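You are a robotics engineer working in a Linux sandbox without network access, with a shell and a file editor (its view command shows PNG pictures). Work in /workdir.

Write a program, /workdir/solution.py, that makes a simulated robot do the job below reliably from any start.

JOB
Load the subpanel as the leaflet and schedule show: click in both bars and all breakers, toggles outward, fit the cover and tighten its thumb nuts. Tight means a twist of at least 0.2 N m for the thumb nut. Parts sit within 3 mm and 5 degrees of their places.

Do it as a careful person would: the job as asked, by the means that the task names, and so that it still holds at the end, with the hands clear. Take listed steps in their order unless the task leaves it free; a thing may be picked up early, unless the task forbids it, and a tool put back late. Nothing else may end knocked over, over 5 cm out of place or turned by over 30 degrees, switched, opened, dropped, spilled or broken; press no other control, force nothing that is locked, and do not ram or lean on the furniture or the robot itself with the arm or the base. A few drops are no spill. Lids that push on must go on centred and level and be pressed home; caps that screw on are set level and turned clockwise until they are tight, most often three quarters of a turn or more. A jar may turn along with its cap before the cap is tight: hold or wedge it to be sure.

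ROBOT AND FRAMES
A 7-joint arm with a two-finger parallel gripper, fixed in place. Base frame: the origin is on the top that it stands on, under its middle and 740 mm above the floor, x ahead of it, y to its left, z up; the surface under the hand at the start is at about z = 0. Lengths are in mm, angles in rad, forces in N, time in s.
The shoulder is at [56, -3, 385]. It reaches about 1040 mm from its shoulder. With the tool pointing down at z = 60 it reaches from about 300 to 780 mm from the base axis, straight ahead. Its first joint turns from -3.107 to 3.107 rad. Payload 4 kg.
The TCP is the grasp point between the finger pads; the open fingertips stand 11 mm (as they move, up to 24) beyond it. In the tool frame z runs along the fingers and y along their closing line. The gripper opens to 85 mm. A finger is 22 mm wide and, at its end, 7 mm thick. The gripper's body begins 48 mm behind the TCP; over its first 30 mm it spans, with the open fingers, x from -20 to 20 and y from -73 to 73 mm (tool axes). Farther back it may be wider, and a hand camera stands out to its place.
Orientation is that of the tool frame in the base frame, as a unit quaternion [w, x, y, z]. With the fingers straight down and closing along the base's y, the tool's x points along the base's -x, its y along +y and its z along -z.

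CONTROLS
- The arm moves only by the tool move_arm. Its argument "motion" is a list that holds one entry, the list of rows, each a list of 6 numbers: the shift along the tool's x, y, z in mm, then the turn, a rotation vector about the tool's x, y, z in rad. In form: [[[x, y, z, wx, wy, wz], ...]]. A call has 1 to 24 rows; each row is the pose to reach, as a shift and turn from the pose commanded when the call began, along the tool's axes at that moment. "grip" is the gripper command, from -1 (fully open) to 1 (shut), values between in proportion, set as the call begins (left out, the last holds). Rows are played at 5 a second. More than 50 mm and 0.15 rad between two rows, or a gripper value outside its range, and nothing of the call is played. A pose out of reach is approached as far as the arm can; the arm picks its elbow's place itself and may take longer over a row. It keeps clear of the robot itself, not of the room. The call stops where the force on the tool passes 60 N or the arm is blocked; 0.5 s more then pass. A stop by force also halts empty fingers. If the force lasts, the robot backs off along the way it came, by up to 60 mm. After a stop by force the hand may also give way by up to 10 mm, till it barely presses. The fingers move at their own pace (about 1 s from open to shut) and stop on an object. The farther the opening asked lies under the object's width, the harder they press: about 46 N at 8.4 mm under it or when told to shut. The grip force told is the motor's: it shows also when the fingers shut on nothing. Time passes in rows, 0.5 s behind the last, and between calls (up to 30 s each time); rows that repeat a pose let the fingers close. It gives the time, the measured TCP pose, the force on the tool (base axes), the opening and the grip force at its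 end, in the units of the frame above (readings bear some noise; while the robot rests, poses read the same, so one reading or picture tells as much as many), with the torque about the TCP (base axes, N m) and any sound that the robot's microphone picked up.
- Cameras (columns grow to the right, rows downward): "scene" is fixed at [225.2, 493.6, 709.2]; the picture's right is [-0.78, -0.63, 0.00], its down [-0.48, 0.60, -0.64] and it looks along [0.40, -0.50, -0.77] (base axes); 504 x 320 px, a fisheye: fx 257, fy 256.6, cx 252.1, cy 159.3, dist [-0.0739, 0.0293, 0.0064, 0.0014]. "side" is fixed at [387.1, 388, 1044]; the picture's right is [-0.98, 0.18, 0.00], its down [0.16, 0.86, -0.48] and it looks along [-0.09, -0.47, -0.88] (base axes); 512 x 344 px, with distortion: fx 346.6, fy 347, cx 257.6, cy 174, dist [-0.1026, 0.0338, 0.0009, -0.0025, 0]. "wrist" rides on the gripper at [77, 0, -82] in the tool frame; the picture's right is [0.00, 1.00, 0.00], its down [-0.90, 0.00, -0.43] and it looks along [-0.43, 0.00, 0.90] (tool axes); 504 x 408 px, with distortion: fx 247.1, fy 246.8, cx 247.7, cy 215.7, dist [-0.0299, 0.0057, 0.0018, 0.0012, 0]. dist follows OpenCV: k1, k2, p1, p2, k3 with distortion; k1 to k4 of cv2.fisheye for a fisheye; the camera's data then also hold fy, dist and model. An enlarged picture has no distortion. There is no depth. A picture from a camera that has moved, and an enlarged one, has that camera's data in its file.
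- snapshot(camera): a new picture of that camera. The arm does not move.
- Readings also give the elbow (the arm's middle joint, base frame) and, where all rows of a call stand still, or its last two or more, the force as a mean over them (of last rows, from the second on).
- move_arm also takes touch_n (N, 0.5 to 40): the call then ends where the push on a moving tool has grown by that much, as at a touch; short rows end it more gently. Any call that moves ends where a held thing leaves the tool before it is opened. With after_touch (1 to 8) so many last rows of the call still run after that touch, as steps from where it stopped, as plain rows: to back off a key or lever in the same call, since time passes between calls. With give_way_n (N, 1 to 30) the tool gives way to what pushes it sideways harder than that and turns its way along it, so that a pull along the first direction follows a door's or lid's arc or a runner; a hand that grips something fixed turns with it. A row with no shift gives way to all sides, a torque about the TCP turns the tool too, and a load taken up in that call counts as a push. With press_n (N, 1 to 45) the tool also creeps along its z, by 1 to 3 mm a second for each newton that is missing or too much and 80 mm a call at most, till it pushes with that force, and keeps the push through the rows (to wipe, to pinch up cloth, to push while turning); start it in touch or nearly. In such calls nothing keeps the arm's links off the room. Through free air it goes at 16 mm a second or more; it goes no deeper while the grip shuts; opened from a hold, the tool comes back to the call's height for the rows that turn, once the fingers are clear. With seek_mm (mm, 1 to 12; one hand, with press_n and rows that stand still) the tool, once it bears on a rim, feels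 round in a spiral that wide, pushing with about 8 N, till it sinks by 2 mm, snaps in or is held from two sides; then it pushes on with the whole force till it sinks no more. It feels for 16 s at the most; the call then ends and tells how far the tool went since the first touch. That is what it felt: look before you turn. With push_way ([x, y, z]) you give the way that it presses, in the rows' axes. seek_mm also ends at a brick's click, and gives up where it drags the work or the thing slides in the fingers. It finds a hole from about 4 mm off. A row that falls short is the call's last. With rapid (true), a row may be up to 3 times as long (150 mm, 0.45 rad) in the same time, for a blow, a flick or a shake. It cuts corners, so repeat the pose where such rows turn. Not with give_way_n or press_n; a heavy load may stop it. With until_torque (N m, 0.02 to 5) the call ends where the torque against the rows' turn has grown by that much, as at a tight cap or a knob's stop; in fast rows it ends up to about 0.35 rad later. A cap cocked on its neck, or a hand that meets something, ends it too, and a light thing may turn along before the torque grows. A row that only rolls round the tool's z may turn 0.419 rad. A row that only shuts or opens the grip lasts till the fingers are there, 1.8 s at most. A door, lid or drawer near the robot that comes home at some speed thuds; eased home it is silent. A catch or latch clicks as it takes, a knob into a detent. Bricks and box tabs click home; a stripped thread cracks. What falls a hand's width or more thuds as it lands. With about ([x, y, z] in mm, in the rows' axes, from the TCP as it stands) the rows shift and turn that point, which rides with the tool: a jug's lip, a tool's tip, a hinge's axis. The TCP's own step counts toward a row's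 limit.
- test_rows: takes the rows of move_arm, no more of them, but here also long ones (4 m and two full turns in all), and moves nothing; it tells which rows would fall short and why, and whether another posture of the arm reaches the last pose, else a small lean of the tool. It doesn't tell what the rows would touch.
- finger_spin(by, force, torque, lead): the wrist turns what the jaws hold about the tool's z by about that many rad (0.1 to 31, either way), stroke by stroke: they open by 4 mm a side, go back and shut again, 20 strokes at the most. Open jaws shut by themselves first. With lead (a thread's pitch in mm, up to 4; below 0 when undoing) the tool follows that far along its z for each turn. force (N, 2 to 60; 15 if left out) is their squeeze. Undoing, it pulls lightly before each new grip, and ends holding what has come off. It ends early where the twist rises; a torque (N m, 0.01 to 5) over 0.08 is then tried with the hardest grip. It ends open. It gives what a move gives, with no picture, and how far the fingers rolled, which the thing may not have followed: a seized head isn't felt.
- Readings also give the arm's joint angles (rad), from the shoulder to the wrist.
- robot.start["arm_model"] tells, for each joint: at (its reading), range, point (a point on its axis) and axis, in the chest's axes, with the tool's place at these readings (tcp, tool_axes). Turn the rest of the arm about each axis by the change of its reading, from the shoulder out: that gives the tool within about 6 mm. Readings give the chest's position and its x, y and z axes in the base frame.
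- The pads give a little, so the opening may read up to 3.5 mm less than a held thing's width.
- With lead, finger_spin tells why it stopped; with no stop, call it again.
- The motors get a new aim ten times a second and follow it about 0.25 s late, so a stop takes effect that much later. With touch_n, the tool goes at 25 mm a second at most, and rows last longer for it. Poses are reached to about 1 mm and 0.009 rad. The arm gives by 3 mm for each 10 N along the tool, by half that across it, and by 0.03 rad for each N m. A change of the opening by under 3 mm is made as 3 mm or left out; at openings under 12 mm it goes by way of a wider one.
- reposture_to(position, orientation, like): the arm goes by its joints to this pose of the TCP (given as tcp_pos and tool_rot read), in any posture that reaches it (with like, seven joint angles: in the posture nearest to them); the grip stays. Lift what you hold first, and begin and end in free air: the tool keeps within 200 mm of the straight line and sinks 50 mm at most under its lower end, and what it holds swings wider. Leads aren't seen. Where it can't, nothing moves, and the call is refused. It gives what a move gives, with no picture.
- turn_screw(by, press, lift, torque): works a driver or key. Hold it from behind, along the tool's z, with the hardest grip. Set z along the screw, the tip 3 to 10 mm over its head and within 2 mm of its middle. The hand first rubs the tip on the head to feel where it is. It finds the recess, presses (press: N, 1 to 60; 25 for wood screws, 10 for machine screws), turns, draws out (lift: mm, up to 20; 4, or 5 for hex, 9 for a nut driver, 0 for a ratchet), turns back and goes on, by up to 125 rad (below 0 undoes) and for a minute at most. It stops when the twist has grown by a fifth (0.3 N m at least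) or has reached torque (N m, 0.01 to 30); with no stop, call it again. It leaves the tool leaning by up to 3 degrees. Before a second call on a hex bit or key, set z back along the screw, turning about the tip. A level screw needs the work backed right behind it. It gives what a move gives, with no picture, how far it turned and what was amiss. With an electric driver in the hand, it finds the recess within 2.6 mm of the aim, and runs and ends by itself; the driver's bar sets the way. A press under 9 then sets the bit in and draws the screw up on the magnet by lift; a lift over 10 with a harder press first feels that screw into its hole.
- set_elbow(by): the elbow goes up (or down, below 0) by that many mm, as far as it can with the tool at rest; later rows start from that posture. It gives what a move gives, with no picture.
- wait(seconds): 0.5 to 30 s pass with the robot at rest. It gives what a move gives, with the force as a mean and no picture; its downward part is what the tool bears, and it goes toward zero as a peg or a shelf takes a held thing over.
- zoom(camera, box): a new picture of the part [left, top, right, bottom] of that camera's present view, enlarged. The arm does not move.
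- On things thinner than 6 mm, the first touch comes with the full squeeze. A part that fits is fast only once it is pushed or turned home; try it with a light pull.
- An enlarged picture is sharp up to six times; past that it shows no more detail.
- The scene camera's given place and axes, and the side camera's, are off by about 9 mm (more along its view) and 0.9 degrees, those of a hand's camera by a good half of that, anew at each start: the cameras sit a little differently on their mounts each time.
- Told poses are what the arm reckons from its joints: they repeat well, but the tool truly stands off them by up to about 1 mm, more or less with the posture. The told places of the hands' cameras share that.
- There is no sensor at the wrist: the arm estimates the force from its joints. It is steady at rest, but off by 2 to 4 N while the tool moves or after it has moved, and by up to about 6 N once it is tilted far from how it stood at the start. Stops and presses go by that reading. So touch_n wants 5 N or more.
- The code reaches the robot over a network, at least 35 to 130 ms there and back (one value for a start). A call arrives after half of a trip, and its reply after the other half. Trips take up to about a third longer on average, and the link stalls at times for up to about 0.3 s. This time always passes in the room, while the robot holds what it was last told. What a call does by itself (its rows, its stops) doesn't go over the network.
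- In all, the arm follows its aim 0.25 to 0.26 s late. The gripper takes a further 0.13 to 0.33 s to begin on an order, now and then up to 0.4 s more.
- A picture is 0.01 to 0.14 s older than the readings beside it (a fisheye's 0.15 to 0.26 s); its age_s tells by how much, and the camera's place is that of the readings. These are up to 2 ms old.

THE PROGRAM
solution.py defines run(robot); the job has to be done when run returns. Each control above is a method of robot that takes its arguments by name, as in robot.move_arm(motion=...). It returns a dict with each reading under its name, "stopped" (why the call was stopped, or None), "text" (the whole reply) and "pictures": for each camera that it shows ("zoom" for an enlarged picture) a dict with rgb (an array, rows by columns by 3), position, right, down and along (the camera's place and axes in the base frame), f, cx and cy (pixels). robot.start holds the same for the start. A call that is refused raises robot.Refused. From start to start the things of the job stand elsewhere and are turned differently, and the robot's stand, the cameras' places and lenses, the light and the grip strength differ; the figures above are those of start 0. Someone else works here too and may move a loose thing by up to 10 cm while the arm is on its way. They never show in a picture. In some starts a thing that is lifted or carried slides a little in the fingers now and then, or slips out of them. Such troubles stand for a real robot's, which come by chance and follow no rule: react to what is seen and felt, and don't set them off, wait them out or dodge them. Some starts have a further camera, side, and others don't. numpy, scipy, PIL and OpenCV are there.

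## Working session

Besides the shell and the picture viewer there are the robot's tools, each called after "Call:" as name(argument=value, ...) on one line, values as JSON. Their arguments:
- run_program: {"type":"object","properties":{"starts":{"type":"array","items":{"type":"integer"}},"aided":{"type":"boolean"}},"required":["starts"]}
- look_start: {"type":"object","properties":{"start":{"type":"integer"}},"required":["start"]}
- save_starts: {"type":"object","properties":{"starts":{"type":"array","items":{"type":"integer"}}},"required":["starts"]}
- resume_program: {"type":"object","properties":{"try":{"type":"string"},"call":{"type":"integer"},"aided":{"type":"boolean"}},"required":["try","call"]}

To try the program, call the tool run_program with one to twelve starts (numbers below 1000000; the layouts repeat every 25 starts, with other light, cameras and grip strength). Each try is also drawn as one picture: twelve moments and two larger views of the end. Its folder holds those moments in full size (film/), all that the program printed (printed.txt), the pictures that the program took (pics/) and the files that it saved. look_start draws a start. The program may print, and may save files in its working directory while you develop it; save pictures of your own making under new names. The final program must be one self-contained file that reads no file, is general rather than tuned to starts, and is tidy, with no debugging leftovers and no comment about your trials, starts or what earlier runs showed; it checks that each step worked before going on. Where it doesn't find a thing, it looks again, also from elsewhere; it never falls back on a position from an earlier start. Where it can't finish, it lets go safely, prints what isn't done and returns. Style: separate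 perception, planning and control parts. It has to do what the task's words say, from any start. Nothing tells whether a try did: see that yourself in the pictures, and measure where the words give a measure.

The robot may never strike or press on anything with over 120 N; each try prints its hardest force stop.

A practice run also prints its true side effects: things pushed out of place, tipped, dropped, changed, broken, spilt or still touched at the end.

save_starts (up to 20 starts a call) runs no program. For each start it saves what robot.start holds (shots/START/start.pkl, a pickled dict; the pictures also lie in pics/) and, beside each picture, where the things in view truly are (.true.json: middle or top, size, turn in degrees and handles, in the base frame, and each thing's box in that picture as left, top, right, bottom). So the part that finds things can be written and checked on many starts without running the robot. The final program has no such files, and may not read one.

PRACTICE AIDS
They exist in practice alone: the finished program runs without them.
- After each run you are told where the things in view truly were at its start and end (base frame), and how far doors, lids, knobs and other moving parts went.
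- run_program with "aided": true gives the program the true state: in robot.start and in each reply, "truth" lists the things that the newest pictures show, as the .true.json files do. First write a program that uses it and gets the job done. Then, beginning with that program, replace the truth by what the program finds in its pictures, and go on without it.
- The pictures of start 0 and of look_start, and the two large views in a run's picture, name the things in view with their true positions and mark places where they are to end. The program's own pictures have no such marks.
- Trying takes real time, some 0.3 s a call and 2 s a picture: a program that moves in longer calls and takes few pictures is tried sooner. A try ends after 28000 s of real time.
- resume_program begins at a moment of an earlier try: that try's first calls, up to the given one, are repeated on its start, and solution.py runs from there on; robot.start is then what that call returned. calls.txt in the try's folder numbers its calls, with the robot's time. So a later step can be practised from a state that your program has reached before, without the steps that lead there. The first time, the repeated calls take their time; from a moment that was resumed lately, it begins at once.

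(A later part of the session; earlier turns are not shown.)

Call:
run_program(starts=[101,102,203,204,205,208,209,210,211,213,221,224], aided=true)

```text
start 101: the program ran to its end; ended at 1878 s after 969 calls; force stops 0; side effects: none; picture: runs/035_start101/film.png
truly, at the start (base frame, mm): subpanel middle [283.0, 60.0, 42.0], turned -91.0 degrees; panel cover middle [187.0, -303.0, 9.0], turned -116.0 degrees; neutral bar middle [472.0, -81.0, 7.0], turned 0.0 degrees; ground bar middle [672.0, -261.0, 7.0], turned 152.0 degrees; dryer breaker middle [309.0, 483.0, 25.0], turned 42.0 degrees; fifteen amp breaker middle [363.0, 352.0, 12.0], turned 92.0 degrees; ground fault breaker middle [81.0, 314.0, 12.0], turned 136.0 degrees; fifteen amp breaker middle [492.0, 176.0, 12.0], turned -88.0 degrees; fifteen amp breaker middle [186.0, 522.0, 12.0], turned 74.0 degrees; ground fault breaker middle [480.0, 373.0, 12.0], turned 79.0 degrees; twenty amp breaker middle [468.0, 268.0, 12.0], turned 9.0 degrees; arc fault breaker middle [224.0, 362.0, 12.0], turned -45.0 degrees; twenty amp breaker middle [432.0, 500.0, 12.0], turned 106.0 degrees; range breaker middle [324.0, 592.0, 25.0], turned -22.0 degrees; arc fault breaker middle [228.0, 258.0, 12.0], turned 9.0 degrees; twenty amp breaker middle [488.0, 61.0, 12.0], turned 138.0 degrees
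truly, at the end (base frame, mm): subpanel middle [284.0, 59.0, 42.0], turned -91.0 degrees; panel cover middle [284.0, 60.0, 75.0], turned -91.0 degrees; neutral bar middle [286.0, 172.0, 47.0], turned 89.0 degrees; ground bar middle [282.0, -54.0, 47.0], turned -90.0 degrees; dryer breaker middle [348.0, 100.0, 48.0], turned -91.0 degrees; fifteen amp breaker middle [234.0, 101.0, 48.0], turned -91.0 degrees; ground fault breaker middle [285.0, 101.0, 48.0], turned -91.0 degrees; fifteen amp breaker middle [259.0, 101.0, 48.0], turned -91.0 degrees; fifteen amp breaker middle [310.0, 100.0, 48.0], turned -91.0 degrees; ground fault breaker middle [209.0, 102.0, 48.0], turned -91.0 degrees; twenty amp breaker middle [207.0, 19.0, 48.0], turned -91.0 degrees; arc fault breaker middle [334.0, 17.0, 48.0], turned -91.0 degrees; twenty amp breaker middle [360.0, 16.0, 48.0], turned -91.0 degrees; range breaker middle [271.0, 18.0, 48.0], turned -91.0 degrees; arc fault breaker middle [233.0, 18.0, 48.0], turned -91.0 degrees; twenty amp breaker middle [309.0, 17.0, 48.0], turned -91.0 degrees
step 16 t=1878 real=2262

start 102: the program ran to its end; ended at 2120 s after 1206 calls; force stops 1, the hardest at 60 N; side effects: none; picture: runs/035_start102/film.png
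truly, at the start (base frame, mm): subpanel middle [298.0, 144.0, 42.0], turned -90.0 degrees; panel cover middle [240.0, -202.0, 9.0], turned -90.0 degrees; neutral bar middle [422.0, -106.0, 7.0], turned -152.0 degrees; ground bar middle [655.0, -95.0, 7.0], turned 84.0 degrees; dryer breaker middle [474.0, 482.0, 34.0], turned -68.0 degrees; fifteen amp breaker middle [209.0, 475.0, 34.0], turned 69.0 degrees; ground fault breaker middle [144.0, 355.0, 12.0], turned 124.0 degrees; fifteen amp breaker middle [28.0, 397.0, 12.0], turned -43.0 degrees; fifteen amp breaker middle [91.0, 592.0, 12.0], turned 44.0 degrees; ground fault breaker middle [473.0, 587.0, 12.0], turned -84.0 degrees; twenty amp breaker middle [312.0, 452.0, 12.0], turned 11.0 degrees; arc fault breaker middle [294.0, 351.0, 12.0], turned -102.0 degrees; twenty amp breaker middle [378.0, 555.0, 12.0], turned -79.0 degrees; range breaker middle [408.0, 694.0, 25.0], turned -19.0 degrees; arc fault breaker middle [438.0, 360.0, 12.0], turned 149.0 degrees; twenty amp breaker middle [197.0, 616.0, 12.0], turned -33.0 degrees
truly, at the end (base frame, mm): subpanel middle [300.0, 148.0, 42.0], turned -90.0 degrees; panel cover middle [301.0, 148.0, 75.0], turned -90.0 degrees; neutral bar middle [300.0, 261.0, 47.0], turned -90.0 degrees; dryer breaker middle [364.0, 189.0, 48.0], turned -90.0 degrees; fifteen amp breaker middle [325.0, 189.0, 48.0], turned -90.0 degrees; ground fault breaker middle [300.0, 189.0, 48.0], turned -90.0 degrees; fifteen amp breaker middle [249.0, 189.0, 48.0], turned -90.0 degrees; fifteen amp breaker middle [275.0, 189.0, 48.0], turned -90.0 degrees; ground fault breaker middle [224.0, 189.0, 48.0], turned -90.0 degrees; twenty amp breaker middle [376.0, 106.0, 48.0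], turned -90.0 degrees; arc fault breaker middle [249.0, 106.0, 48.0], turned -90.0 degrees; twenty amp breaker middle [326.0, 106.0, 48.0], turned -90.0 degrees; range breaker middle [288.0, 106.0, 48.0], turned -90.0 degrees; arc fault breaker middle [351.0, 106.0, 48.0], turned -90.0 degrees; twenty amp breaker middle [224.0, 106.0, 48.0], turned -90.0 degrees; thumb nut middle [193.0, 147.0, 76.0], turned -74.0 degrees
neutral bar, left holder: it does not go in; trying again
ground fault breaker, left column, place 3: it slipped out of the fingers; trying again
15 A breaker, left column, place 5: it slipped out of the fingers; trying again
20 A breaker, right column, place 3: it slipped out of the fingers; trying again
20 A breaker, right column, place 6: it slipped out of the fingers; trying again
step 16 t=2120 real=2680

start 203: the program ran to its end; ended at 1765 s after 930 calls; force stops 0; side effects: none; picture: runs/035_start203/film.png
truly, at the start (base frame, mm): subpanel middle [293.0, 42.0, 42.0], turned -91.0 degrees; panel cover middle [259.0, -267.0, 9.0], turned -90.0 degrees; neutral bar middle [470.0, -32.0, 7.0], turned -8.0 degrees; ground bar middle [619.0, -334.0, 7.0], turned -51.0 degrees; dryer breaker middle [463.0, 319.0, 25.0], turned -169.0 degrees; fifteen amp breaker middle [472.0, 547.0, 12.0], turned 167.0 degrees; ground fault breaker middle [474.0, 236.0, 12.0], turned 15.0 degrees; fifteen amp breaker middle [393.0, 412.0, 12.0], turned -164.0 degrees; fifteen amp breaker middle [204.0, 461.0, 12.0], turned -178.0 degrees; ground fault breaker middle [385.0, 264.0, 34.0], turned -91.0 degrees; twenty amp breaker middle [121.0, 261.0, 12.0], turned 83.0 degrees; arc fault breaker middle [255.0, 578.0,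 12.0], turned -145.0 degrees; twenty amp breaker middle [100.0, 449.0, 12.0], turned -67.0 degrees; range breaker middle [384.0, 513.0, 34.0], turned -81.0 degrees; arc fault breaker middle [293.0, 468.0, 12.0], turned 82.0 degrees; twenty amp breaker middle [298.0, 269.0, 12.0], turned 23.0 degrees
truly, at the end (base frame, mm): subpanel middle [293.0, 42.0, 42.0], turned -91.0 degrees; panel cover middle [294.0, 42.0, 75.0], turned -91.0 degrees; neutral bar middle [295.0, 155.0, 47.0], turned -91.0 degrees; ground bar middle [291.0, -71.0, 47.0], turned 89.0 degrees; dryer breaker middle [357.0, 82.0, 48.0], turned -91.0 degrees; fifteen amp breaker middle [243.0, 85.0, 48.0], turned -91.0 degrees; ground fault breaker middle [294.0, 84.0, 48.0], turned -92.0 degrees; fifteen amp breaker middle [268.0, 84.0, 48.0], turned -91.0 degrees; fifteen amp breaker middle [319.0, 83.0, 48.0], turned -91.0 degrees; ground fault breaker middle [218.0, 85.0, 48.0], turned -91.0 degrees; twenty amp breaker middle [216.0, 2.0, 48.0], turned -91.0 degrees; arc fault breaker middle [343.0, 0.0, 48.0], turned -91.0 degrees; twenty amp breaker middle [317.0, 0.0, 48.0], turned -91.0 degrees; range breaker middle [279.0, 1.0, 48.0], turned -91.0 degrees; arc fault breaker middle [241.0, 2.0, 48.0], turned -91.0 degrees; twenty amp breaker middle [368.0, -1.0, 48.0], turned -91.0 degrees
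arc fault breaker, right column, place 2: the fingers met something; trying again
step 16 t=1765 real=2225

start 204: the program ran to its end; ended at 1890 s after 995 calls; force stops 0; side effects: none; picture: runs/035_start204/film.png
truly, at the start (base frame, mm): subpanel middle [310.0, 250.0, 42.0], turned -90.0 degrees; panel cover middle [291.0, -103.0, 9.0], turned -89.0 degrees; neutral bar middle [496.0, -66.0, 7.0], turned 47.0 degrees; ground bar middle [526.0, -211.0, 7.0], turned 130.0 degrees; dryer breaker middle [209.0, 709.0, 25.0], turned -150.0 degrees; fifteen amp breaker middle [188.0, 618.0, 12.0], turned -156.0 degrees; ground fault breaker middle [270.0, 461.0, 12.0], turned 95.0 degrees; fifteen amp breaker middle [393.0, 721.0, 12.0], turned -60.0 degrees; fifteen amp breaker middle [316.0, 578.0, 12.0], turned -119.0 degrees; ground fault breaker middle [482.0, 242.0, 12.0], turned -68.0 degrees; twenty amp breaker middle [161.0, 501.0, 12.0], turned 146.0 degrees; arc fault breaker middle [472.0, 442.0, 12.0], turned -153.0 degrees; twenty amp breaker middle [490.0, 669.0, 12.0], turned -41.0 degrees; range breaker middle [494.0, 778.0, 25.0], turned -165.0 degrees; arc fault breaker middle [79.0, 377.0, 12.0], turned 54.0 degrees; twenty amp breaker middle [430.0, 551.0, 12.0], turned 14.0 degrees
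truly, at the end (base frame, mm): subpanel middle [310.0, 251.0, 42.0], turned -90.0 degrees; panel cover middle [309.0, 251.0, 75.0], turned -90.0 degrees; neutral bar middle [310.0, 364.0, 47.0], turned 90.0 degrees; ground bar middle [309.0, 138.0, 47.0], turned 90.0 degrees; dryer breaker middle [373.0, 292.0, 48.0], turned -90.0 degrees; fifteen amp breaker middle [335.0, 292.0, 48.0], turned -90.0 degrees; ground fault breaker middle [310.0, 292.0, 48.0], turned -90.0 degrees; fifteen amp breaker middle [259.0, 292.0, 48.0], turned -90.0 degrees; fifteen amp breaker middle [284.0, 292.0, 48.0], turned -90.0 degrees; ground fault breaker middle [233.0, 292.0, 48.0], turned -90.0 degrees; twenty amp breaker middle [335.0, 209.0, 48.0], turned -90.0 degrees; arc fault breaker middle [259.0, 209.0, 48.0], turned -90.0 degrees; twenty amp breaker middle [233.0, 209.0, 48.0], turned -90.0 degrees; range breaker middle [297.0, 209.0, 48.0], turned -90.0 degrees; arc fault breaker middle [360.0, 209.0, 48.0], turned -90.0 degrees; twenty amp breaker middle [386.0, 209.0, 48.0], turned -90.0 degrees
20 A breaker, right column, place 3: something is in its way; trying again
step 16 t=1890 real=2310

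start 205: the program ran to its end; ended at 2196 s after 1238 calls; force stops 0; side effects: none; picture: runs/035_start205/film.png
truly, at the start (base frame, mm): subpanel middle [310.0, 100.0, 42.0], turned -90.0 degrees; panel cover middle [207.0, -243.0, 9.0], turned -89.0 degrees; neutral bar middle [451.0, -183.0, 7.0], turned 170.0 degrees; ground bar middle [610.0, -174.0, 7.0], turned -121.0 degrees; dryer breaker middle [404.0, 422.0, 34.0], turned -93.0 degrees; fifteen amp breaker middle [196.0, 466.0, 12.0], turned -132.0 degrees; ground fault breaker middle [488.0, 466.0, 12.0], turned 89.0 degrees; fifteen amp breaker middle [102.0, 522.0, 12.0], turned 123.0 degrees; fifteen amp breaker middle [246.0, 314.0, 12.0], turned -35.0 degrees; ground fault breaker middle [496.0, 138.0, 12.0], turned 59.0 degrees; twenty amp breaker middle [495.0, 365.0, 12.0], turned -146.0 degrees; arc fault breaker middle [139.0, 324.0, 12.0], turned -89.0 degrees; twenty amp breaker middle [261.0, 643.0, 12.0], turned -103.0 degrees; range breaker middle [450.0, 568.0, 25.0], turned -95.0 degrees; arc fault breaker middle [301.0, 483.0, 12.0], turned 102.0 degrees; twenty amp breaker middle [322.0, 299.0, 12.0], turned -80.0 degrees
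truly, at the end (base frame, mm): subpanel middle [314.0, 96.0, 42.0], turned -91.0 degrees; panel cover middle [314.0, 96.0, 75.0], turned -91.0 degrees; neutral bar middle [315.0, 209.0, 47.0], turned -91.0 degrees; ground bar middle [312.0, -17.0, 47.0], turned -91.0 degrees; dryer breaker middle [378.0, 137.0, 48.0], turned -91.0 degrees; fifteen amp breaker middle [264.0, 139.0, 48.0], turned -91.0 degrees; ground fault breaker middle [314.0, 138.0, 48.0], turned -91.0 degrees; fifteen amp breaker middle [289.0, 138.0, 48.0], turned -91.0 degrees; fifteen amp breaker middle [340.0, 138.0, 48.0], turned -91.0 degrees; ground fault breaker middle [238.0, 139.0, 48.0], turned -91.0 degrees; twenty amp breaker middle [389.0, 54.0, 48.0], turned -91.0 degrees; arc fault breaker middle [262.0, 56.0, 48.0], turned -90.0 degrees; twenty amp breaker middle [339.0, 55.0, 48.0], turned -91.0 degrees; range breaker middle [300.0, 55.0, 48.0], turned -91.0 degrees; arc fault breaker middle [364.0, 54.0, 48.0], turned -91.0 degrees; twenty amp breaker middle [237.0, 56.0, 48.0], turned -91.0 degrees
15 A breaker, left column, place 2: it slipped out of the fingers; trying again
arc fault breaker, right column, place 2: it slipped out of the fingers; trying again
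arc fault breaker, right column, place 5: it slipped out of the fingers; trying again
step 16 t=2196 real=2852

start 208: the program ran to its end; ended at 1941 s after 1022 calls; force stops 0; side effects: none; picture: runs/035_start208/film.png
truly, at the start (base frame, mm): subpanel middle [310.0, 100.0, 42.0], turned -90.0 degrees; panel cover middle [254.0, -234.0, 9.0], turned -92.0 degrees; neutral bar middle [469.0, -1.0, 7.0], turned 7.0 degrees; ground bar middle [503.0, -310.0, 7.0], turned -79.0 degrees; dryer breaker middle [370.0, 407.0, 25.0], turned -4.0 degrees; fifteen amp breaker middle [284.0, 457.0, 34.0], turned -88.0 degrees; ground fault breaker middle [96.0, 306.0, 12.0], turned -78.0 degrees; fifteen amp breaker middle [240.0, 633.0, 12.0], turned -148.0 degrees; fifteen amp breaker middle [200.0, 503.0, 12.0], turned -44.0 degrees; ground fault breaker middle [462.0, 301.0, 12.0], turned 42.0 degrees; twenty amp breaker middle [486.0, 587.0, 12.0], turned -151.0 degrees; arc fault breaker middle [88.0, 418.0, 12.0], turned -173.0 degrees; twenty amp breaker middle [350.0, 561.0, 12.0], turned -99.0 degrees; range breaker middle [491.0, 477.0, 25.0], turned 100.0 degrees; arc fault breaker middle [212.0, 317.0, 12.0], turned 119.0 degrees; twenty amp breaker middle [360.0, 286.0, 12.0], turned 33.0 degrees
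truly, at the end (base frame, mm): subpanel middle [311.0, 100.0, 42.0], turned -90.0 degrees; panel cover middle [311.0, 100.0, 75.0], turned -90.0 degrees; neutral bar middle [311.0, 213.0, 47.0], turned 90.0 degrees; ground bar middle [310.0, -13.0, 47.0], turned -90.0 degrees; dryer breaker middle [374.0, 141.0, 48.0], turned -90.0 degrees; fifteen amp breaker middle [285.0, 141.0, 48.0], turned -90.0 degrees; ground fault breaker middle [311.0, 141.0, 48.0], turned -90.0 degrees; fifteen amp breaker middle [260.0, 141.0, 48.0], turned -90.0 degrees; fifteen amp breaker middle [336.0, 141.0, 48.0], turned -90.0 degrees; ground fault breaker middle [234.0, 141.0, 48.0], turned -90.0 degrees; twenty amp breaker middle [387.0, 58.0, 48.0], turned -90.0 degrees; arc fault breaker middle [361.0, 58.0, 48.0], turned -90.0 degrees; twenty amp breaker middle [234.0, 58.0, 48.0], turned -90.0 degrees; range breaker middle [298.0, 58.0, 48.0], turned -90.0 degrees; arc fault breaker middle [260.0, 58.0, 48.0], turned -90.0 degrees; twenty amp breaker middle [336.0, 58.0, 48.0], turned -90.0 degrees
20 A breaker, right column, place 1: the fingers met something; trying again
20 A breaker, right column, place 1: the fingers met something; trying again
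step 16 t=1941 real=2330

start 209: the program ran to its end; ended at 2549 s after 1360 calls; force stops 0; side effects: none; picture: runs/035_start209/film.png
truly, at the start (base frame, mm): subpanel middle [269.0, 106.0, 42.0], turned -86.0 degrees; panel cover middle [260.0, -247.0, 9.0], turned -83.0 degrees; neutral bar middle [441.0, -73.0, 9.0], turned 11.0 degrees; ground bar middle [592.0, -215.0, 7.0], turned 142.0 degrees; dryer breaker middle [395.0, 332.0, 25.0], turned 15.0 degrees; fifteen amp breaker middle [283.0, 340.0, 12.0], turned -135.0 degrees; ground fault breaker middle [-15.0, 516.0, 12.0], turned 71.0 degrees; fifteen amp breaker middle [286.0, 423.0, 34.0], turned -87.0 degrees; fifteen amp breaker middle [302.0, 646.0, 12.0], turned -32.0 degrees; ground fault breaker middle [122.0, 329.0, 12.0], turned 101.0 degrees; twenty amp breaker middle [436.0, 545.0, 12.0], turned 92.0 degrees; arc fault breaker middle [134.0, 495.0, 12.0], turned -95.0 degrees; twenty amp breaker middle [421.0, 444.0, 12.0], turned -156.0 degrees; range breaker middle [340.0, 569.0, 25.0], turned 177.0 degrees; arc fault breaker middle [230.0, 537.0, 12.0], turned 83.0 degrees; twenty amp breaker middle [-7.0, 341.0, 12.0], turned -34.0 degrees
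truly, at the end (base frame, mm): subpanel middle [272.0, 105.0, 42.0], turned -86.0 degrees; panel cover middle [271.0, 106.0, 75.0], turned -86.0 degrees; neutral bar middle [264.0, 218.0, 47.0], turned 94.0 degrees; ground bar middle [279.0, -7.0, 47.0], turned -87.0 degrees; dryer breaker middle [332.0, 151.0, 48.0], turned -86.0 degrees; fifteen amp breaker middle [244.0, 145.0, 48.0], turned -86.0 degrees; ground fault breaker middle [269.0, 147.0, 48.0], turned -86.0 degrees; fifteen amp breaker middle [294.0, 148.0, 48.0], turned -86.0 degrees; fifteen amp breaker middle [218.0, 144.0, 48.0], turned -86.0 degrees; ground fault breaker middle [193.0, 142.0, 48.0], turned -86.0 degrees; twenty amp breaker middle [198.0, 59.0, 48.0], turned -87.0 degrees; arc fault breaker middle [325.0, 67.0, 48.0], turned -86.0 degrees; twenty amp breaker middle [350.0, 69.0, 48.0], turned -86.0 degrees; range breaker middle [261.0, 63.0, 48.0], turned -86.0 degrees; arc fault breaker middle [223.0, 61.0, 48.0], turned -86.0 degrees; twenty amp breaker middle [299.0, 66.0, 48.0], turned -86.0 degrees
dryer breaker, left column, place 1: it is no longer where it was; trying again
15 A breaker, left column, place 2: it slipped out of the fingers; trying again
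15 A breaker, left column, place 4: it slipped out of the fingers; trying again
15 A breaker, left column, place 5: it does not go in; trying again
ground fault breaker, left column, place 6: it slipped out of the fingers; trying again
ground fault breaker, left column, place 6: it slipped out of the fingers; trying again
ground fault breaker, left column, place 6: it slipped out of the fingers; trying again
range breaker, right column, place 4: it slipped out of the fingers; trying again
step 16 t=2549 real=3179

start 210: the program ran to its end; ended at 1877 s after 1025 calls; force stops 0; side effects: none; picture: runs/035_start210/film.png
truly, at the start (base frame, mm): subpanel middle [310.0, 150.0, 42.0], turned -90.0 degrees; panel cover middle [259.0, -209.0, 9.0], turned -97.0 degrees; neutral bar middle [490.0, 1.0, 9.0], turned 9.0 degrees; ground bar middle [538.0, -364.0, 7.0], turned -6.0 degrees; dryer breaker middle [405.0, 354.0, 25.0], turned 81.0 degrees; fifteen amp breaker middle [232.0, 596.0, 12.0], turned -89.0 degrees; ground fault breaker middle [92.0, 263.0, 12.0], turned -74.0 degrees; fifteen amp breaker middle [128.0, 635.0, 12.0], turned 126.0 degrees; fifteen amp breaker middle [92.0, 461.0, 12.0], turned 86.0 degrees; ground fault breaker middle [477.0, 232.0, 12.0], turned -133.0 degrees; twenty amp breaker middle [316.0, 636.0, 12.0], turned -53.0 degrees; arc fault breaker middle [140.0, 357.0, 12.0], turned -166.0 degrees; twenty amp breaker middle [302.0, 490.0, 12.0], turned -87.0 degrees; range breaker middle [486.0, 660.0, 25.0], turned -174.0 degrees; arc fault breaker middle [201.0, 482.0, 12.0], turned 78.0 degrees; twenty amp breaker middle [290.0, 349.0, 12.0], turned -54.0 degrees
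truly, at the end (base frame, mm): subpanel middle [310.0, 149.0, 42.0], turned -90.0 degrees; panel cover middle [312.0, 149.0, 75.0], turned -90.0 degrees; neutral bar middle [311.0, 262.0, 47.0], turned 90.0 degrees; ground bar middle [310.0, 36.0, 47.0], turned -90.0 degrees; dryer breaker middle [374.0, 191.0, 48.0], turned -90.0 degrees; fifteen amp breaker middle [285.0, 191.0, 48.0], turned -90.0 degrees; ground fault breaker middle [311.0, 191.0, 48.0], turned -90.0 degrees; fifteen amp breaker middle [260.0, 191.0, 48.0], turned -90.0 degrees; fifteen amp breaker middle [336.0, 191.0, 48.0], turned -91.0 degrees; ground fault breaker middle [234.0, 191.0, 48.0], turned -90.0 degrees; twenty amp breaker middle [336.0, 108.0, 48.0], turned -90.0 degrees; arc fault breaker middle [260.0, 108.0, 48.0], turned -90.0 degrees; twenty amp breaker middle [387.0, 108.0, 48.0], turned -90.0 degrees; range breaker middle [298.0, 108.0, 48.0], turned -90.0 degrees; arc fault breaker middle [361.0, 108.0, 48.0], turned -90.0 degrees; twenty amp breaker middle [234.0, 108.0, 48.0], turned -90.0 degrees
ground fault breaker, left column, place 3: it is no longer where it was; trying again
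step 16 t=1877 real=2381

start 211: the program ran to its end; ended at 1772 s after 956 calls; force stops 0; side effects: none; picture: runs/035_start211/film.png
truly, at the start (base frame, mm): subpanel middle [276.0, -207.0, 42.0], turned -135.0 degrees; panel cover middle [-36.0, -392.0, 9.0], turned -147.0 degrees; neutral bar middle [175.0, -499.0, 7.0], turned 124.0 degrees; ground bar middle [260.0, -666.0, 7.0], turned -18.0 degrees; dryer breaker middle [557.0, -29.0, 34.0], turned -132.0 degrees; fifteen amp breaker middle [672.0, -26.0, 12.0], turned 47.0 degrees; ground fault breaker middle [498.0, 13.0, 12.0], turned 48.0 degrees; fifteen amp breaker middle [493.0, -124.0, 12.0], turned 137.0 degrees; fifteen amp breaker middle [524.0, 162.0, 12.0], turned 3.0 degrees; ground fault breaker middle [183.0, 114.0, 12.0], turned -1.0 degrees; twenty amp breaker middle [373.0, 338.0, 12.0], turned 6.0 degrees; arc fault breaker middle [299.0, 110.0, 34.0], turned -140.0 degrees; twenty amp breaker middle [449.0, 241.0, 12.0], turned 160.0 degrees; range breaker middle [637.0, 103.0, 25.0], turned 33.0 degrees; arc fault breaker middle [353.0, 202.0, 12.0], turned 120.0 degrees; twenty amp breaker middle [366.0, -10.0, 12.0], turned 141.0 degrees
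truly, at the end (base frame, mm): subpanel middle [276.0, -207.0, 42.0], turned -135.0 degrees; panel cover middle [276.0, -207.0, 75.0], turned -135.0 degrees; neutral bar middle [356.0, -128.0, 47.0], turned -135.0 degrees; ground bar middle [196.0, -287.0, 47.0], turned -136.0 degrees; dryer breaker middle [350.0, -224.0, 48.0], turned -135.0 degrees; fifteen amp breaker middle [288.0, -160.0, 48.0], turned -136.0 degrees; ground fault breaker middle [306.0, -178.0, 48.0], turned -135.0 degrees; fifteen amp breaker middle [270.0, -142.0, 48.0], turned -135.0 degrees; fifteen amp breaker middle [323.0, -196.0, 48.0], turned -135.0 degrees; ground fault breaker middle [252.0, -124.0, 48.0], turned -135.0 degrees; twenty amp breaker middle [264.0, -255.0, 48.0], turned -135.0 degrees; arc fault breaker middle [211.0, -200.0, 48.0], turned -135.0 degrees; twenty amp breaker middle [193.0, -182.0, 48.0], turned -136.0 degrees; range breaker middle [238.0, -228.0, 48.0], turned -135.0 degrees; arc fault breaker middle [282.0, -273.0, 48.0], turned -135.0 degrees; twenty amp breaker middle [300.0, -291.0, 48.0], turned -136.0 degrees
step 16 t=1772 real=2215

start 213: the program ran to its end; ended at 2158 s after 1070 calls; force stops 0; side effects: none; picture: runs/035_start213/film.png
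truly, at the start (base frame, mm): subpanel middle [310.0, 250.0, 42.0], turned -90.0 degrees; panel cover middle [270.0, -106.0, 9.0], turned -80.0 degrees; neutral bar middle [457.0, -52.0, 9.0], turned -15.0 degrees; ground bar middle [551.0, -191.0, 7.0], turned 67.0 degrees; dryer breaker middle [492.0, 504.0, 25.0], turned 88.0 degrees; fifteen amp breaker middle [339.0, 714.0, 12.0], turned 28.0 degrees; ground fault breaker middle [97.0, 398.0, 12.0], turned 85.0 degrees; fifteen amp breaker middle [281.0, 595.0, 12.0], turned 138.0 degrees; fifteen amp breaker middle [463.0, 685.0, 12.0], turned -26.0 degrees; ground fault breaker middle [438.0, 598.0, 12.0], turned -177.0 degrees; twenty amp breaker middle [281.0, 499.0, 12.0], turned 111.0 degrees; arc fault breaker middle [123.0, 510.0, 12.0], turned 14.0 degrees; twenty amp breaker middle [71.0, 655.0, 12.0], turned -123.0 degrees; range breaker middle [206.0, 678.0, 25.0], turned -61.0 degrees; arc fault breaker middle [482.0, 404.0, 12.0], turned 74.0 degrees; twenty amp breaker middle [291.0, 427.0, 34.0], turned 180.0 degrees
truly, at the end (base frame, mm): subpanel middle [311.0, 250.0, 42.0], turned -90.0 degrees; panel cover middle [313.0, 249.0, 75.0], turned -90.0 degrees; neutral bar middle [311.0, 363.0, 47.0], turned -90.0 degrees; ground bar middle [312.0, 137.0, 47.0], turned -90.0 degrees; dryer breaker middle [375.0, 291.0, 48.0], turned -90.0 degrees; fifteen amp breaker middle [286.0, 291.0, 48.0], turned -90.0 degrees; ground fault breaker middle [311.0, 291.0, 48.0], turned -90.0 degrees; fifteen amp breaker middle [337.0, 291.0, 48.0], turned -90.0 degrees; fifteen amp breaker middle [261.0, 291.0, 48.0], turned -90.0 degrees; ground fault breaker middle [235.0, 291.0, 48.0], turned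 -90.0 degrees; twenty amp breaker middle [388.0, 208.0, 48.0], turned -90.0 degrees; arc fault breaker middle [261.0, 208.0, 48.0], turned -90.0 degrees; twenty amp breaker middle [235.0, 208.0, 48.0], turned -91.0 degrees; range breaker middle [299.0, 208.0, 48.0], turned -90.0 degrees; arc fault breaker middle [362.0, 208.0, 48.0], turned -90.0 degrees; twenty amp breaker middle [337.0, 208.0, 48.0], turned -90.0 degrees
15 A breaker, left column, place 4: it slipped out of the fingers; trying again
ground fault breaker, left column, place 6: it slipped out of the fingers; trying again
arc fault breaker, right column, place 2: it does not go in; trying again
20 A breaker, right column, place 3: something is in its way; trying again
20 A breaker, right column, place 3: something is in its way; trying again
step 16 t=2158 real=2679

start 221: the program ran to its end; ended at 1945 s after 990 calls; force stops 0; side effects: none; picture: runs/035_start221/film.png
truly, at the start (base frame, mm): subpanel middle [310.0, 150.0, 42.0], turned -90.0 degrees; panel cover middle [236.0, -241.0, 9.0], turned 88.0 degrees; neutral bar middle [288.0, -52.0, 7.0], turned -80.0 degrees; ground bar middle [486.0, -209.0, 7.0], turned -15.0 degrees; dryer breaker middle [464.0, 510.0, 25.0], turned -15.0 degrees; fifteen amp breaker middle [74.0, 343.0, 12.0], turned -28.0 degrees; ground fault breaker middle [204.0, 364.0, 34.0], turned -97.0 degrees; fifteen amp breaker middle [231.0, 579.0, 12.0], turned 53.0 degrees; fifteen amp breaker middle [327.0, 592.0, 12.0], turned 32.0 degrees; ground fault breaker middle [477.0, 142.0, 12.0], turned -101.0 degrees; twenty amp breaker middle [110.0, 576.0, 12.0], turned 50.0 degrees; arc fault breaker middle [397.0, 428.0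, 12.0], turned 37.0 degrees; twenty amp breaker middle [302.0, 467.0, 12.0], turned -71.0 degrees; range breaker middle [461.0, 648.0, 25.0], turned 171.0 degrees; arc fault breaker middle [270.0, 357.0, 34.0], turned -115.0 degrees; twenty amp breaker middle [403.0, 348.0, 12.0], turned -156.0 degrees
truly, at the end (base frame, mm): subpanel middle [310.0, 150.0, 42.0], turned -90.0 degrees; panel cover middle [311.0, 150.0, 75.0], turned 90.0 degrees; neutral bar middle [311.0, 263.0, 47.0], turned -90.0 degrees; ground bar middle [310.0, 37.0, 47.0], turned 90.0 degrees; dryer breaker middle [374.0, 191.0, 48.0], turned -90.0 degrees; fifteen amp breaker middle [336.0, 191.0, 48.0], turned -90.0 degrees; ground fault breaker middle [310.0, 191.0, 48.0], turned -90.0 degrees; fifteen amp breaker middle [285.0, 192.0, 48.0], turned -90.0 degrees; fifteen amp breaker middle [260.0, 192.0, 48.0], turned -90.0 degrees; ground fault breaker middle [234.0, 192.0, 48.0], turned -90.0 degrees; twenty amp breaker middle [386.0, 108.0, 48.0], turned -90.0 degrees; arc fault breaker middle [259.0, 109.0, 48.0], turned -90.0 degrees; twenty amp breaker middle [336.0, 108.0, 48.0], turned -90.0 degrees; range breaker middle [298.0, 108.0, 48.0], turned -90.0 degrees; arc fault breaker middle [361.0, 108.0, 48.0], turned -90.0 degrees; twenty amp breaker middle [234.0, 109.0, 48.0], turned -90.0 degrees
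ground bar, right holder: it is no longer where it was; trying again
20 A breaker, right column, place 3: something is in its way; trying again
step 16 t=1945 real=2346

start 224: the program ran to its end; ended at 1881 s after 1016 calls; force stops 0; side effects: none; picture: runs/035_start224/film.png
truly, at the start (base frame, mm): subpanel middle [275.0, 141.0, 42.0], turned -87.0 degrees; panel cover middle [234.0, -202.0, 9.0], turned -91.0 degrees; neutral bar middle [487.0, -148.0, 9.0], turned 8.0 degrees; ground bar middle [539.0, -273.0, 7.0], turned -120.0 degrees; dryer breaker middle [382.0, 390.0, 25.0], turned 96.0 degrees; fifteen amp breaker middle [289.0, 386.0, 12.0], turned -123.0 degrees; ground fault breaker middle [186.0, 383.0, 12.0], turned -141.0 degrees; fifteen amp breaker middle [307.0, 664.0, 12.0], turned 27.0 degrees; fifteen amp breaker middle [136.0, 648.0, 12.0], turned -176.0 degrees; ground fault breaker middle [510.0, 581.0, 12.0], turned -105.0 degrees; twenty amp breaker middle [267.0, 541.0, 12.0], turned -26.0 degrees; arc fault breaker middle [382.0, 505.0, 12.0], turned 111.0 degrees; twenty amp breaker middle [128.0, 574.0, 12.0], turned 12.0 degrees; range breaker middle [480.0, 367.0, 25.0], turned 6.0 degrees; arc fault breaker middle [60.0, 442.0, 12.0], turned -146.0 degrees; twenty amp breaker middle [481.0, 226.0, 12.0], turned 67.0 degrees
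truly, at the end (base frame, mm): subpanel middle [275.0, 142.0, 42.0], turned -88.0 degrees; panel cover middle [276.0, 141.0, 75.0], turned -87.0 degrees; neutral bar middle [271.0, 254.0, 47.0], turned 92.0 degrees; ground bar middle [280.0, 29.0, 47.0], turned 92.0 degrees; dryer breaker middle [337.0, 186.0, 48.0], turned -87.0 degrees; fifteen amp breaker middle [223.0, 181.0, 48.0], turned -88.0 degrees; ground fault breaker middle [198.0, 180.0, 48.0], turned -88.0 degrees; fifteen amp breaker middle [248.0, 182.0, 48.0], turned -88.0 degrees; fifteen amp breaker middle [299.0, 184.0, 48.0], turned -88.0 degrees; ground fault breaker middle [274.0, 183.0, 48.0], turned -87.0 degrees; twenty amp breaker middle [353.0, 103.0, 48.0], turned -88.0 degrees; arc fault breaker middle [328.0, 102.0, 48.0], turned -88.0 degrees; twenty amp breaker middle [303.0, 101.0, 48.0], turned -88.0 degrees; range breaker middle [265.0, 100.0, 48.0], turned -88.0 degrees; arc fault breaker middle [226.0, 98.0, 48.0], turned -88.0 degrees; twenty amp breaker middle [201.0, 97.0, 48.0], turned -87.0 degrees
20 A breaker, right column, place 3: it slipped out of the fingers; trying again
arc fault breaker, right column, place 5: it slipped out of the fingers; trying again
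step 16 t=1881 real=2432
```

```bash
cd /workdir && cat dev/nuts.sh; for d in runs/035_*; do echo "== $d $(grep -c 'twist ->' $d/log.txt) $(grep 'twist -> True' $d/log.txt | awk '{print $1,$6,$7,$8}' | tr '\n' ';')"; grep -n "SETBACK" $d/log.txt | grep -v "cannot get there" | awk -F: '{print $2}' | cut -c1-90; done; cat runs/035_start102/printed.txt | tail -5; ls runs/035_start102 | grep -v pkl
```

```text
for d in /workdir/runs/$1_*; do awk -v d=$(basename $d) '/===== 1[56]/{if(n)printf " [%d x %s = %.1f %s %ds]",n,len,n*len/360,last,t-t0; n=0; t0=$2} /twist ->/{n++; split($6,a,"="); len=a[2]; last=$5; t=$2} BEGIN{printf "%s",d} END{if(n)printf " [%d x %s = %.1f %s %ds]",n,len,n*len/360,last,t-t0; print ""}' $d/log.txt; done
== runs/035_start101 26 850 len=265 od=False z=97.6;966 len=130 od=False z=99.9;
== runs/035_start102 26 1040 len=265 od=False z=97.1;1203 len=130 od=False z=100.3;
 216    391 SETBACK it does not go in
 406    719 SETBACK it slipped out of the fingers
 506    884 SETBACK it slipped out of the fingers
 679   1174 SETBACK it slipped out of the fingers
 859   1477 SETBACK it slipped out of the fingers
== runs/035_start203 26 816 len=265 od=False z=97.6;927 len=130 od=False z=100.3;
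 485    893 SETBACK the fingers met something
== runs/035_start204 19 897 len=265 od=True z=97.7;992 len=265 od=False z=97.9;
 621   1133 SETBACK something is in its way
== runs/035_start205 35 943 len=265 od=False z=98.9;1235 len=130 od=True z=99.9;
 241    477 SETBACK it slipped out of the fingers
 535    994 SETBACK it slipped out of the fingers
 709   1300 SETBACK it slipped out of the fingers
== runs/035_start208 27 895 len=265 od=False z=98.6;1019 len=130 od=False z=100.6;
 470    892 SETBACK the fingers met something
 494    932 SETBACK the fingers met something
== runs/035_start209 26 1227 len=265 od=False z=97.8;1357 len=130 od=False z=99.4;
 199    414 SETBACK it is no longer where it was
 235    474 SETBACK it slipped out of the fingers
 313    604 SETBACK it slipped out of the fingers
 464    894 SETBACK it does not go in
 593   1083 SETBACK it slipped out of the fingers
 760   1422 SETBACK it slipped out of the fingers
 796   1488 SETBACK it slipped out of the fingers
 968   1796 SETBACK it slipped out of the fingers
== runs/035_start210 26 888 len=265 od=False z=97.4;1022 len=130 od=False z=100.8;
 270    519 SETBACK it is no longer where it was
== runs/035_start211 26 833 len=265 od=False z=97.8;953 len=130 od=False z=99.7;
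== runs/035_start213 18 977 len=265 od=False z=97.3;1067 len=265 od=False z=97.9;
 325    640 SETBACK it slipped out of the fingers
 420    794 SETBACK it slipped out of the fingers
 616   1202 SETBACK it does not go in
 709   1361 SETBACK something is in its way
 732   1404 SETBACK something is in its way
== runs/035_start221 26 865 len=265 od=False z=97.7;987 len=130 od=False z=100.4;
 160    360 SETBACK it is no longer where it was
 579   1128 SETBACK something is in its way
== runs/035_start224 26 858 len=265 od=False z=97.5;1013 len=130 od=False z=100.6;
 539    988 SETBACK it slipped out of the fingers
 660   1201 SETBACK it slipped out of the fingers
ground fault breaker, left column, place 3: it slipped out of the fingers; trying again
15 A breaker, left column, place 5: it slipped out of the fingers; trying again
20 A breaker, right column, place 3: it slipped out of the fingers; trying again
20 A breaker, right column, place 6: it slipped out of the fingers; trying again
step 16 t=2120 real=2680
calls.txt
film
film.png
log.txt
pics
printed.txt
solution.py
```

```bash
cd /workdir && cat src/f_control.py; cat dev/lg.sh
```

```text
# ======================================================================================
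# Control: the arm, its fingers and its camera
# ======================================================================================

def spaced(tools, steps):
    """Rows along a path of poses, `steps` mm apart; a turn counts by how far it swings the wrist."""
    tools = np.asarray(tools)
    moves = np.linalg.norm(np.diff(tools[:, :3, 3], axis=0), axis=1)
    turns = np.linalg.norm(rotvec(inverse(tools[:-1]) @ tools[1:]), axis=1)
    progress = np.r_[0, np.cumsum(np.maximum(moves, 330 * turns) / steps + 1e-6)]
    marks = np.interp(np.linspace(0, progress[-1], int(progress[-1]) + 2)[1:], progress, np.arange(len(tools)))
    return [blend(tools[int(mark)], tools[int(np.ceil(mark))], mark % 1) for mark in marks]


class Arm:
    """Moves the tool and keeps the latest readings. `aim` is the pose last commanded."""
    STIFFNESS = np.array([6.0, 6.0, 2.9])       # N for each mm that the arm gives, along the tool's axes

    def __init__(self, robot):
        self.robot, self.mount = robot, SAME
        self.held = None                    # the grip on the part in hand
        self.snaps, self.pops = 0, 0        # how often a part was heard to go home, and to come loose
        self.read(robot.start)
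        self.aim, self.camera_offsets = self.tool, []
        self.asked = self.opening           # the opening last commanded
        self.idle = self.force              # the force as it read before the latest touch
        self.lens = self.view(robot.start['pictures']['wrist'])

    def call(self, control, **arguments):
        try:
            return getattr(self.robot, control)(**arguments)
        except self.robot.Refused as refusal:
            raise Setback(f'{control} was refused: {refusal}') from refusal

    def read(self, reply):
        self.tool = shift(reply['tcp_pos'])
        self.tool[:3, :3] = Rotation.from_quat(np.roll(reply['tool_rot'], -1)).as_matrix()
        self.force, self.torque = np.array(reply['ft_force']), np.array(reply['torque'])
        self.opening, self.joints, self.elbow = reply['opening'], np.array(reply['joint angles']), reply['elbow']
        heard = reply['text'].partition('heard')[2]
        self.snaps += heard.count('snap') + heard.count('click')
        self.pops += heard.count('pop')

    def view(self, picture):
        """A picture as a view, with the camera's told place brought in line with the tool's."""
        told = frame(picture['position'], np.array(picture['right']), picture['along'])
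        self.camera_offsets.append(told[:3, 3] - (self.tool @ CAMERA_ON_TOOL)[:3, 3])
        return View(picture, shift(-np.median(self.camera_offsets, axis=0)) @ told, self.opening, self.mount)

    def look(self, points=None, margin=12.0):
        """A picture of the hand camera: the whole view, or enlarged round some points."""
        if points is None:
            return self.view(self.call('snapshot', camera='wrist')['pictures']['wrist'])
        self.lens.told = self.tool @ CAMERA_ON_TOOL
        self.lens.remount(self.mount)
        size, pixels = self.lens.size, self.lens.project(points)
        low, high = np.clip(pixels.min(0), 0, size), np.clip(pixels.max(0), 0, size)
        half = size / 2 * np.clip(((high - low + 2 * margin / self.lens.grain(points.mean(0))) / size).max(), 0.17, 0.95)
        middle = np.clip((low + high) / 2, half, size - half)
        reply = self.call('zoom', camera='wrist', box=np.r_[middle - half, middle + half].tolist())
        return self.view(reply['pictures']['zoom'])

    def play(self, tools, **options):
        """Takes the tool through these poses, one row each. Tells why it stopped early, if it did."""
        while len(tools):
            tools = np.array([*spaced([self.aim, tools[0]], 48), *tools[1:]])
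            steps = inverse(self.aim) @ tools[:24]
            rows = np.hstack([steps[:, :3, 3], rotvec(steps)])
            rows = rows[np.cumsum(np.linalg.norm(rows[:, 3:], axis=1) > 2.65) <= 1]
            reply = self.call('move_arm', motion=[rows.tolist()], **options)
            self.read(reply)
            self.aim, tools = tools[len(rows) - 1], tools[len(rows):]
            distance, angle = difference(self.aim, self.tool)
            if reply['stopped'] or distance > 2.5 or angle > 1.5:
                self.aim = self.tool
            elif abs(self.force).max() < 8:
                self.aim = blend(self.aim, self.tool, 0.25)
            if self.held and reply['stopped'] and not options:
                self.read(self.call('wait', seconds=0.5))
            if self.held and self.opening < self.held.width - 6:
                self.held = None
                raise Setback('it slipped out of the fingers')
            if reply['stopped'] or 'out of reach' in reply['text']:
                return reply['stopped'] or 'out of reach'
        return None

    def follow(self, route):
        """Goes along a planned route, more slowly where there is little room, and keeps the elbow up."""
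        rows, last = [], self.aim
        for tools, gaps in route:
            rows += spaced([last, *tools[1:]], np.clip(1.2 * np.minimum(gaps[1:], gaps[:-1]), 12, 45))
            last = rows[-1]
            rows += [last] * int(gaps[-1] < 40)
        for piece in np.array_split(rows, len(rows) // 24 + 1):
            stop = self.play(piece)
            if stop:
                raise Setback(f'the arm was held up on its way: {stop}')
            if Posture(self.tool).elbow[0, 2] - self.elbow[2] > 10:
                self.read(self.call('set_elbow', by=300))

    def slide(self, goal, step=15.0, **options):
        """Goes straight to a pose."""
        return self.play(spaced([self.aim, goal], step), **options)

    def settle(self, goal, tolerance=0.45):
        """Goes straight to a pose nearby, and works off what the arm falls short."""
        self.slide(goal)
        force = self.force
        for _ in range(3):
            distance, angle = difference(goal, self.tool)
            if max(distance, 1.3 * angle) < tolerance or distance > 4 or np.linalg.norm(self.force - force) > 2.5:
                break
            self.slide(self.aim @ inverse(self.tool) @ goal)

    def touch(self, goal, force=8.0, step=3.0):
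        """Goes gently toward a pose; tells whether something stopped the tool well short of it."""
        self.idle = self.force
        return bool(self.slide(goal, step, touch_n=force)) and difference(goal, self.tool)[0] > 2

    def press(self, force, **options):
        """Pushes straight down with this force."""
        self.play([self.aim] * 5, press_n=force, push_way=(-self.aim[2, :3]).tolist(), **options)

    def ease(self):
        """Takes back what the arm has given under a push, so that it rests without strain."""
        before = np.inf
        while 6 < (strain := np.linalg.norm(self.force - self.idle)) < 0.8 * before:
            before = strain
            self.slide(self.aim @ shift((self.force - self.idle) @ self.tool[:3, :3] / self.STIFFNESS))
        self.aim = self.tool

    def set_fingers(self, opening):
        self.held = None
        if max(abs(opening - self.opening), abs(opening - self.asked)) > 2:
            self.play([self.aim], grip=float(1 - 2 * opening / FULL_OPENING))
            self.asked = opening

    def back_off(self, distance=APPROACH):
        self.slide(self.aim @ shift(-distance * Z))
#!/bin/bash
# usage: lg.sh run [from_call] [to_call] [all]
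f=$(ls -d /workdir/runs/$1* | head -1)/log.txt
awk -v a=${2:-0} -v b=${3:-99999} '/^ *[0-9]+ +[0-9]+ /{n=$1} n>=a && n<=b' $f | grep -v " pic " | if [ -z "$4" ]; then grep -v "^ *[0-9]* *[0-9]*    \. \|track -> gone  cpu\|search ->"; else cat; fi | sed 's/  */ /g' | cut -c1-${W:-190}
```

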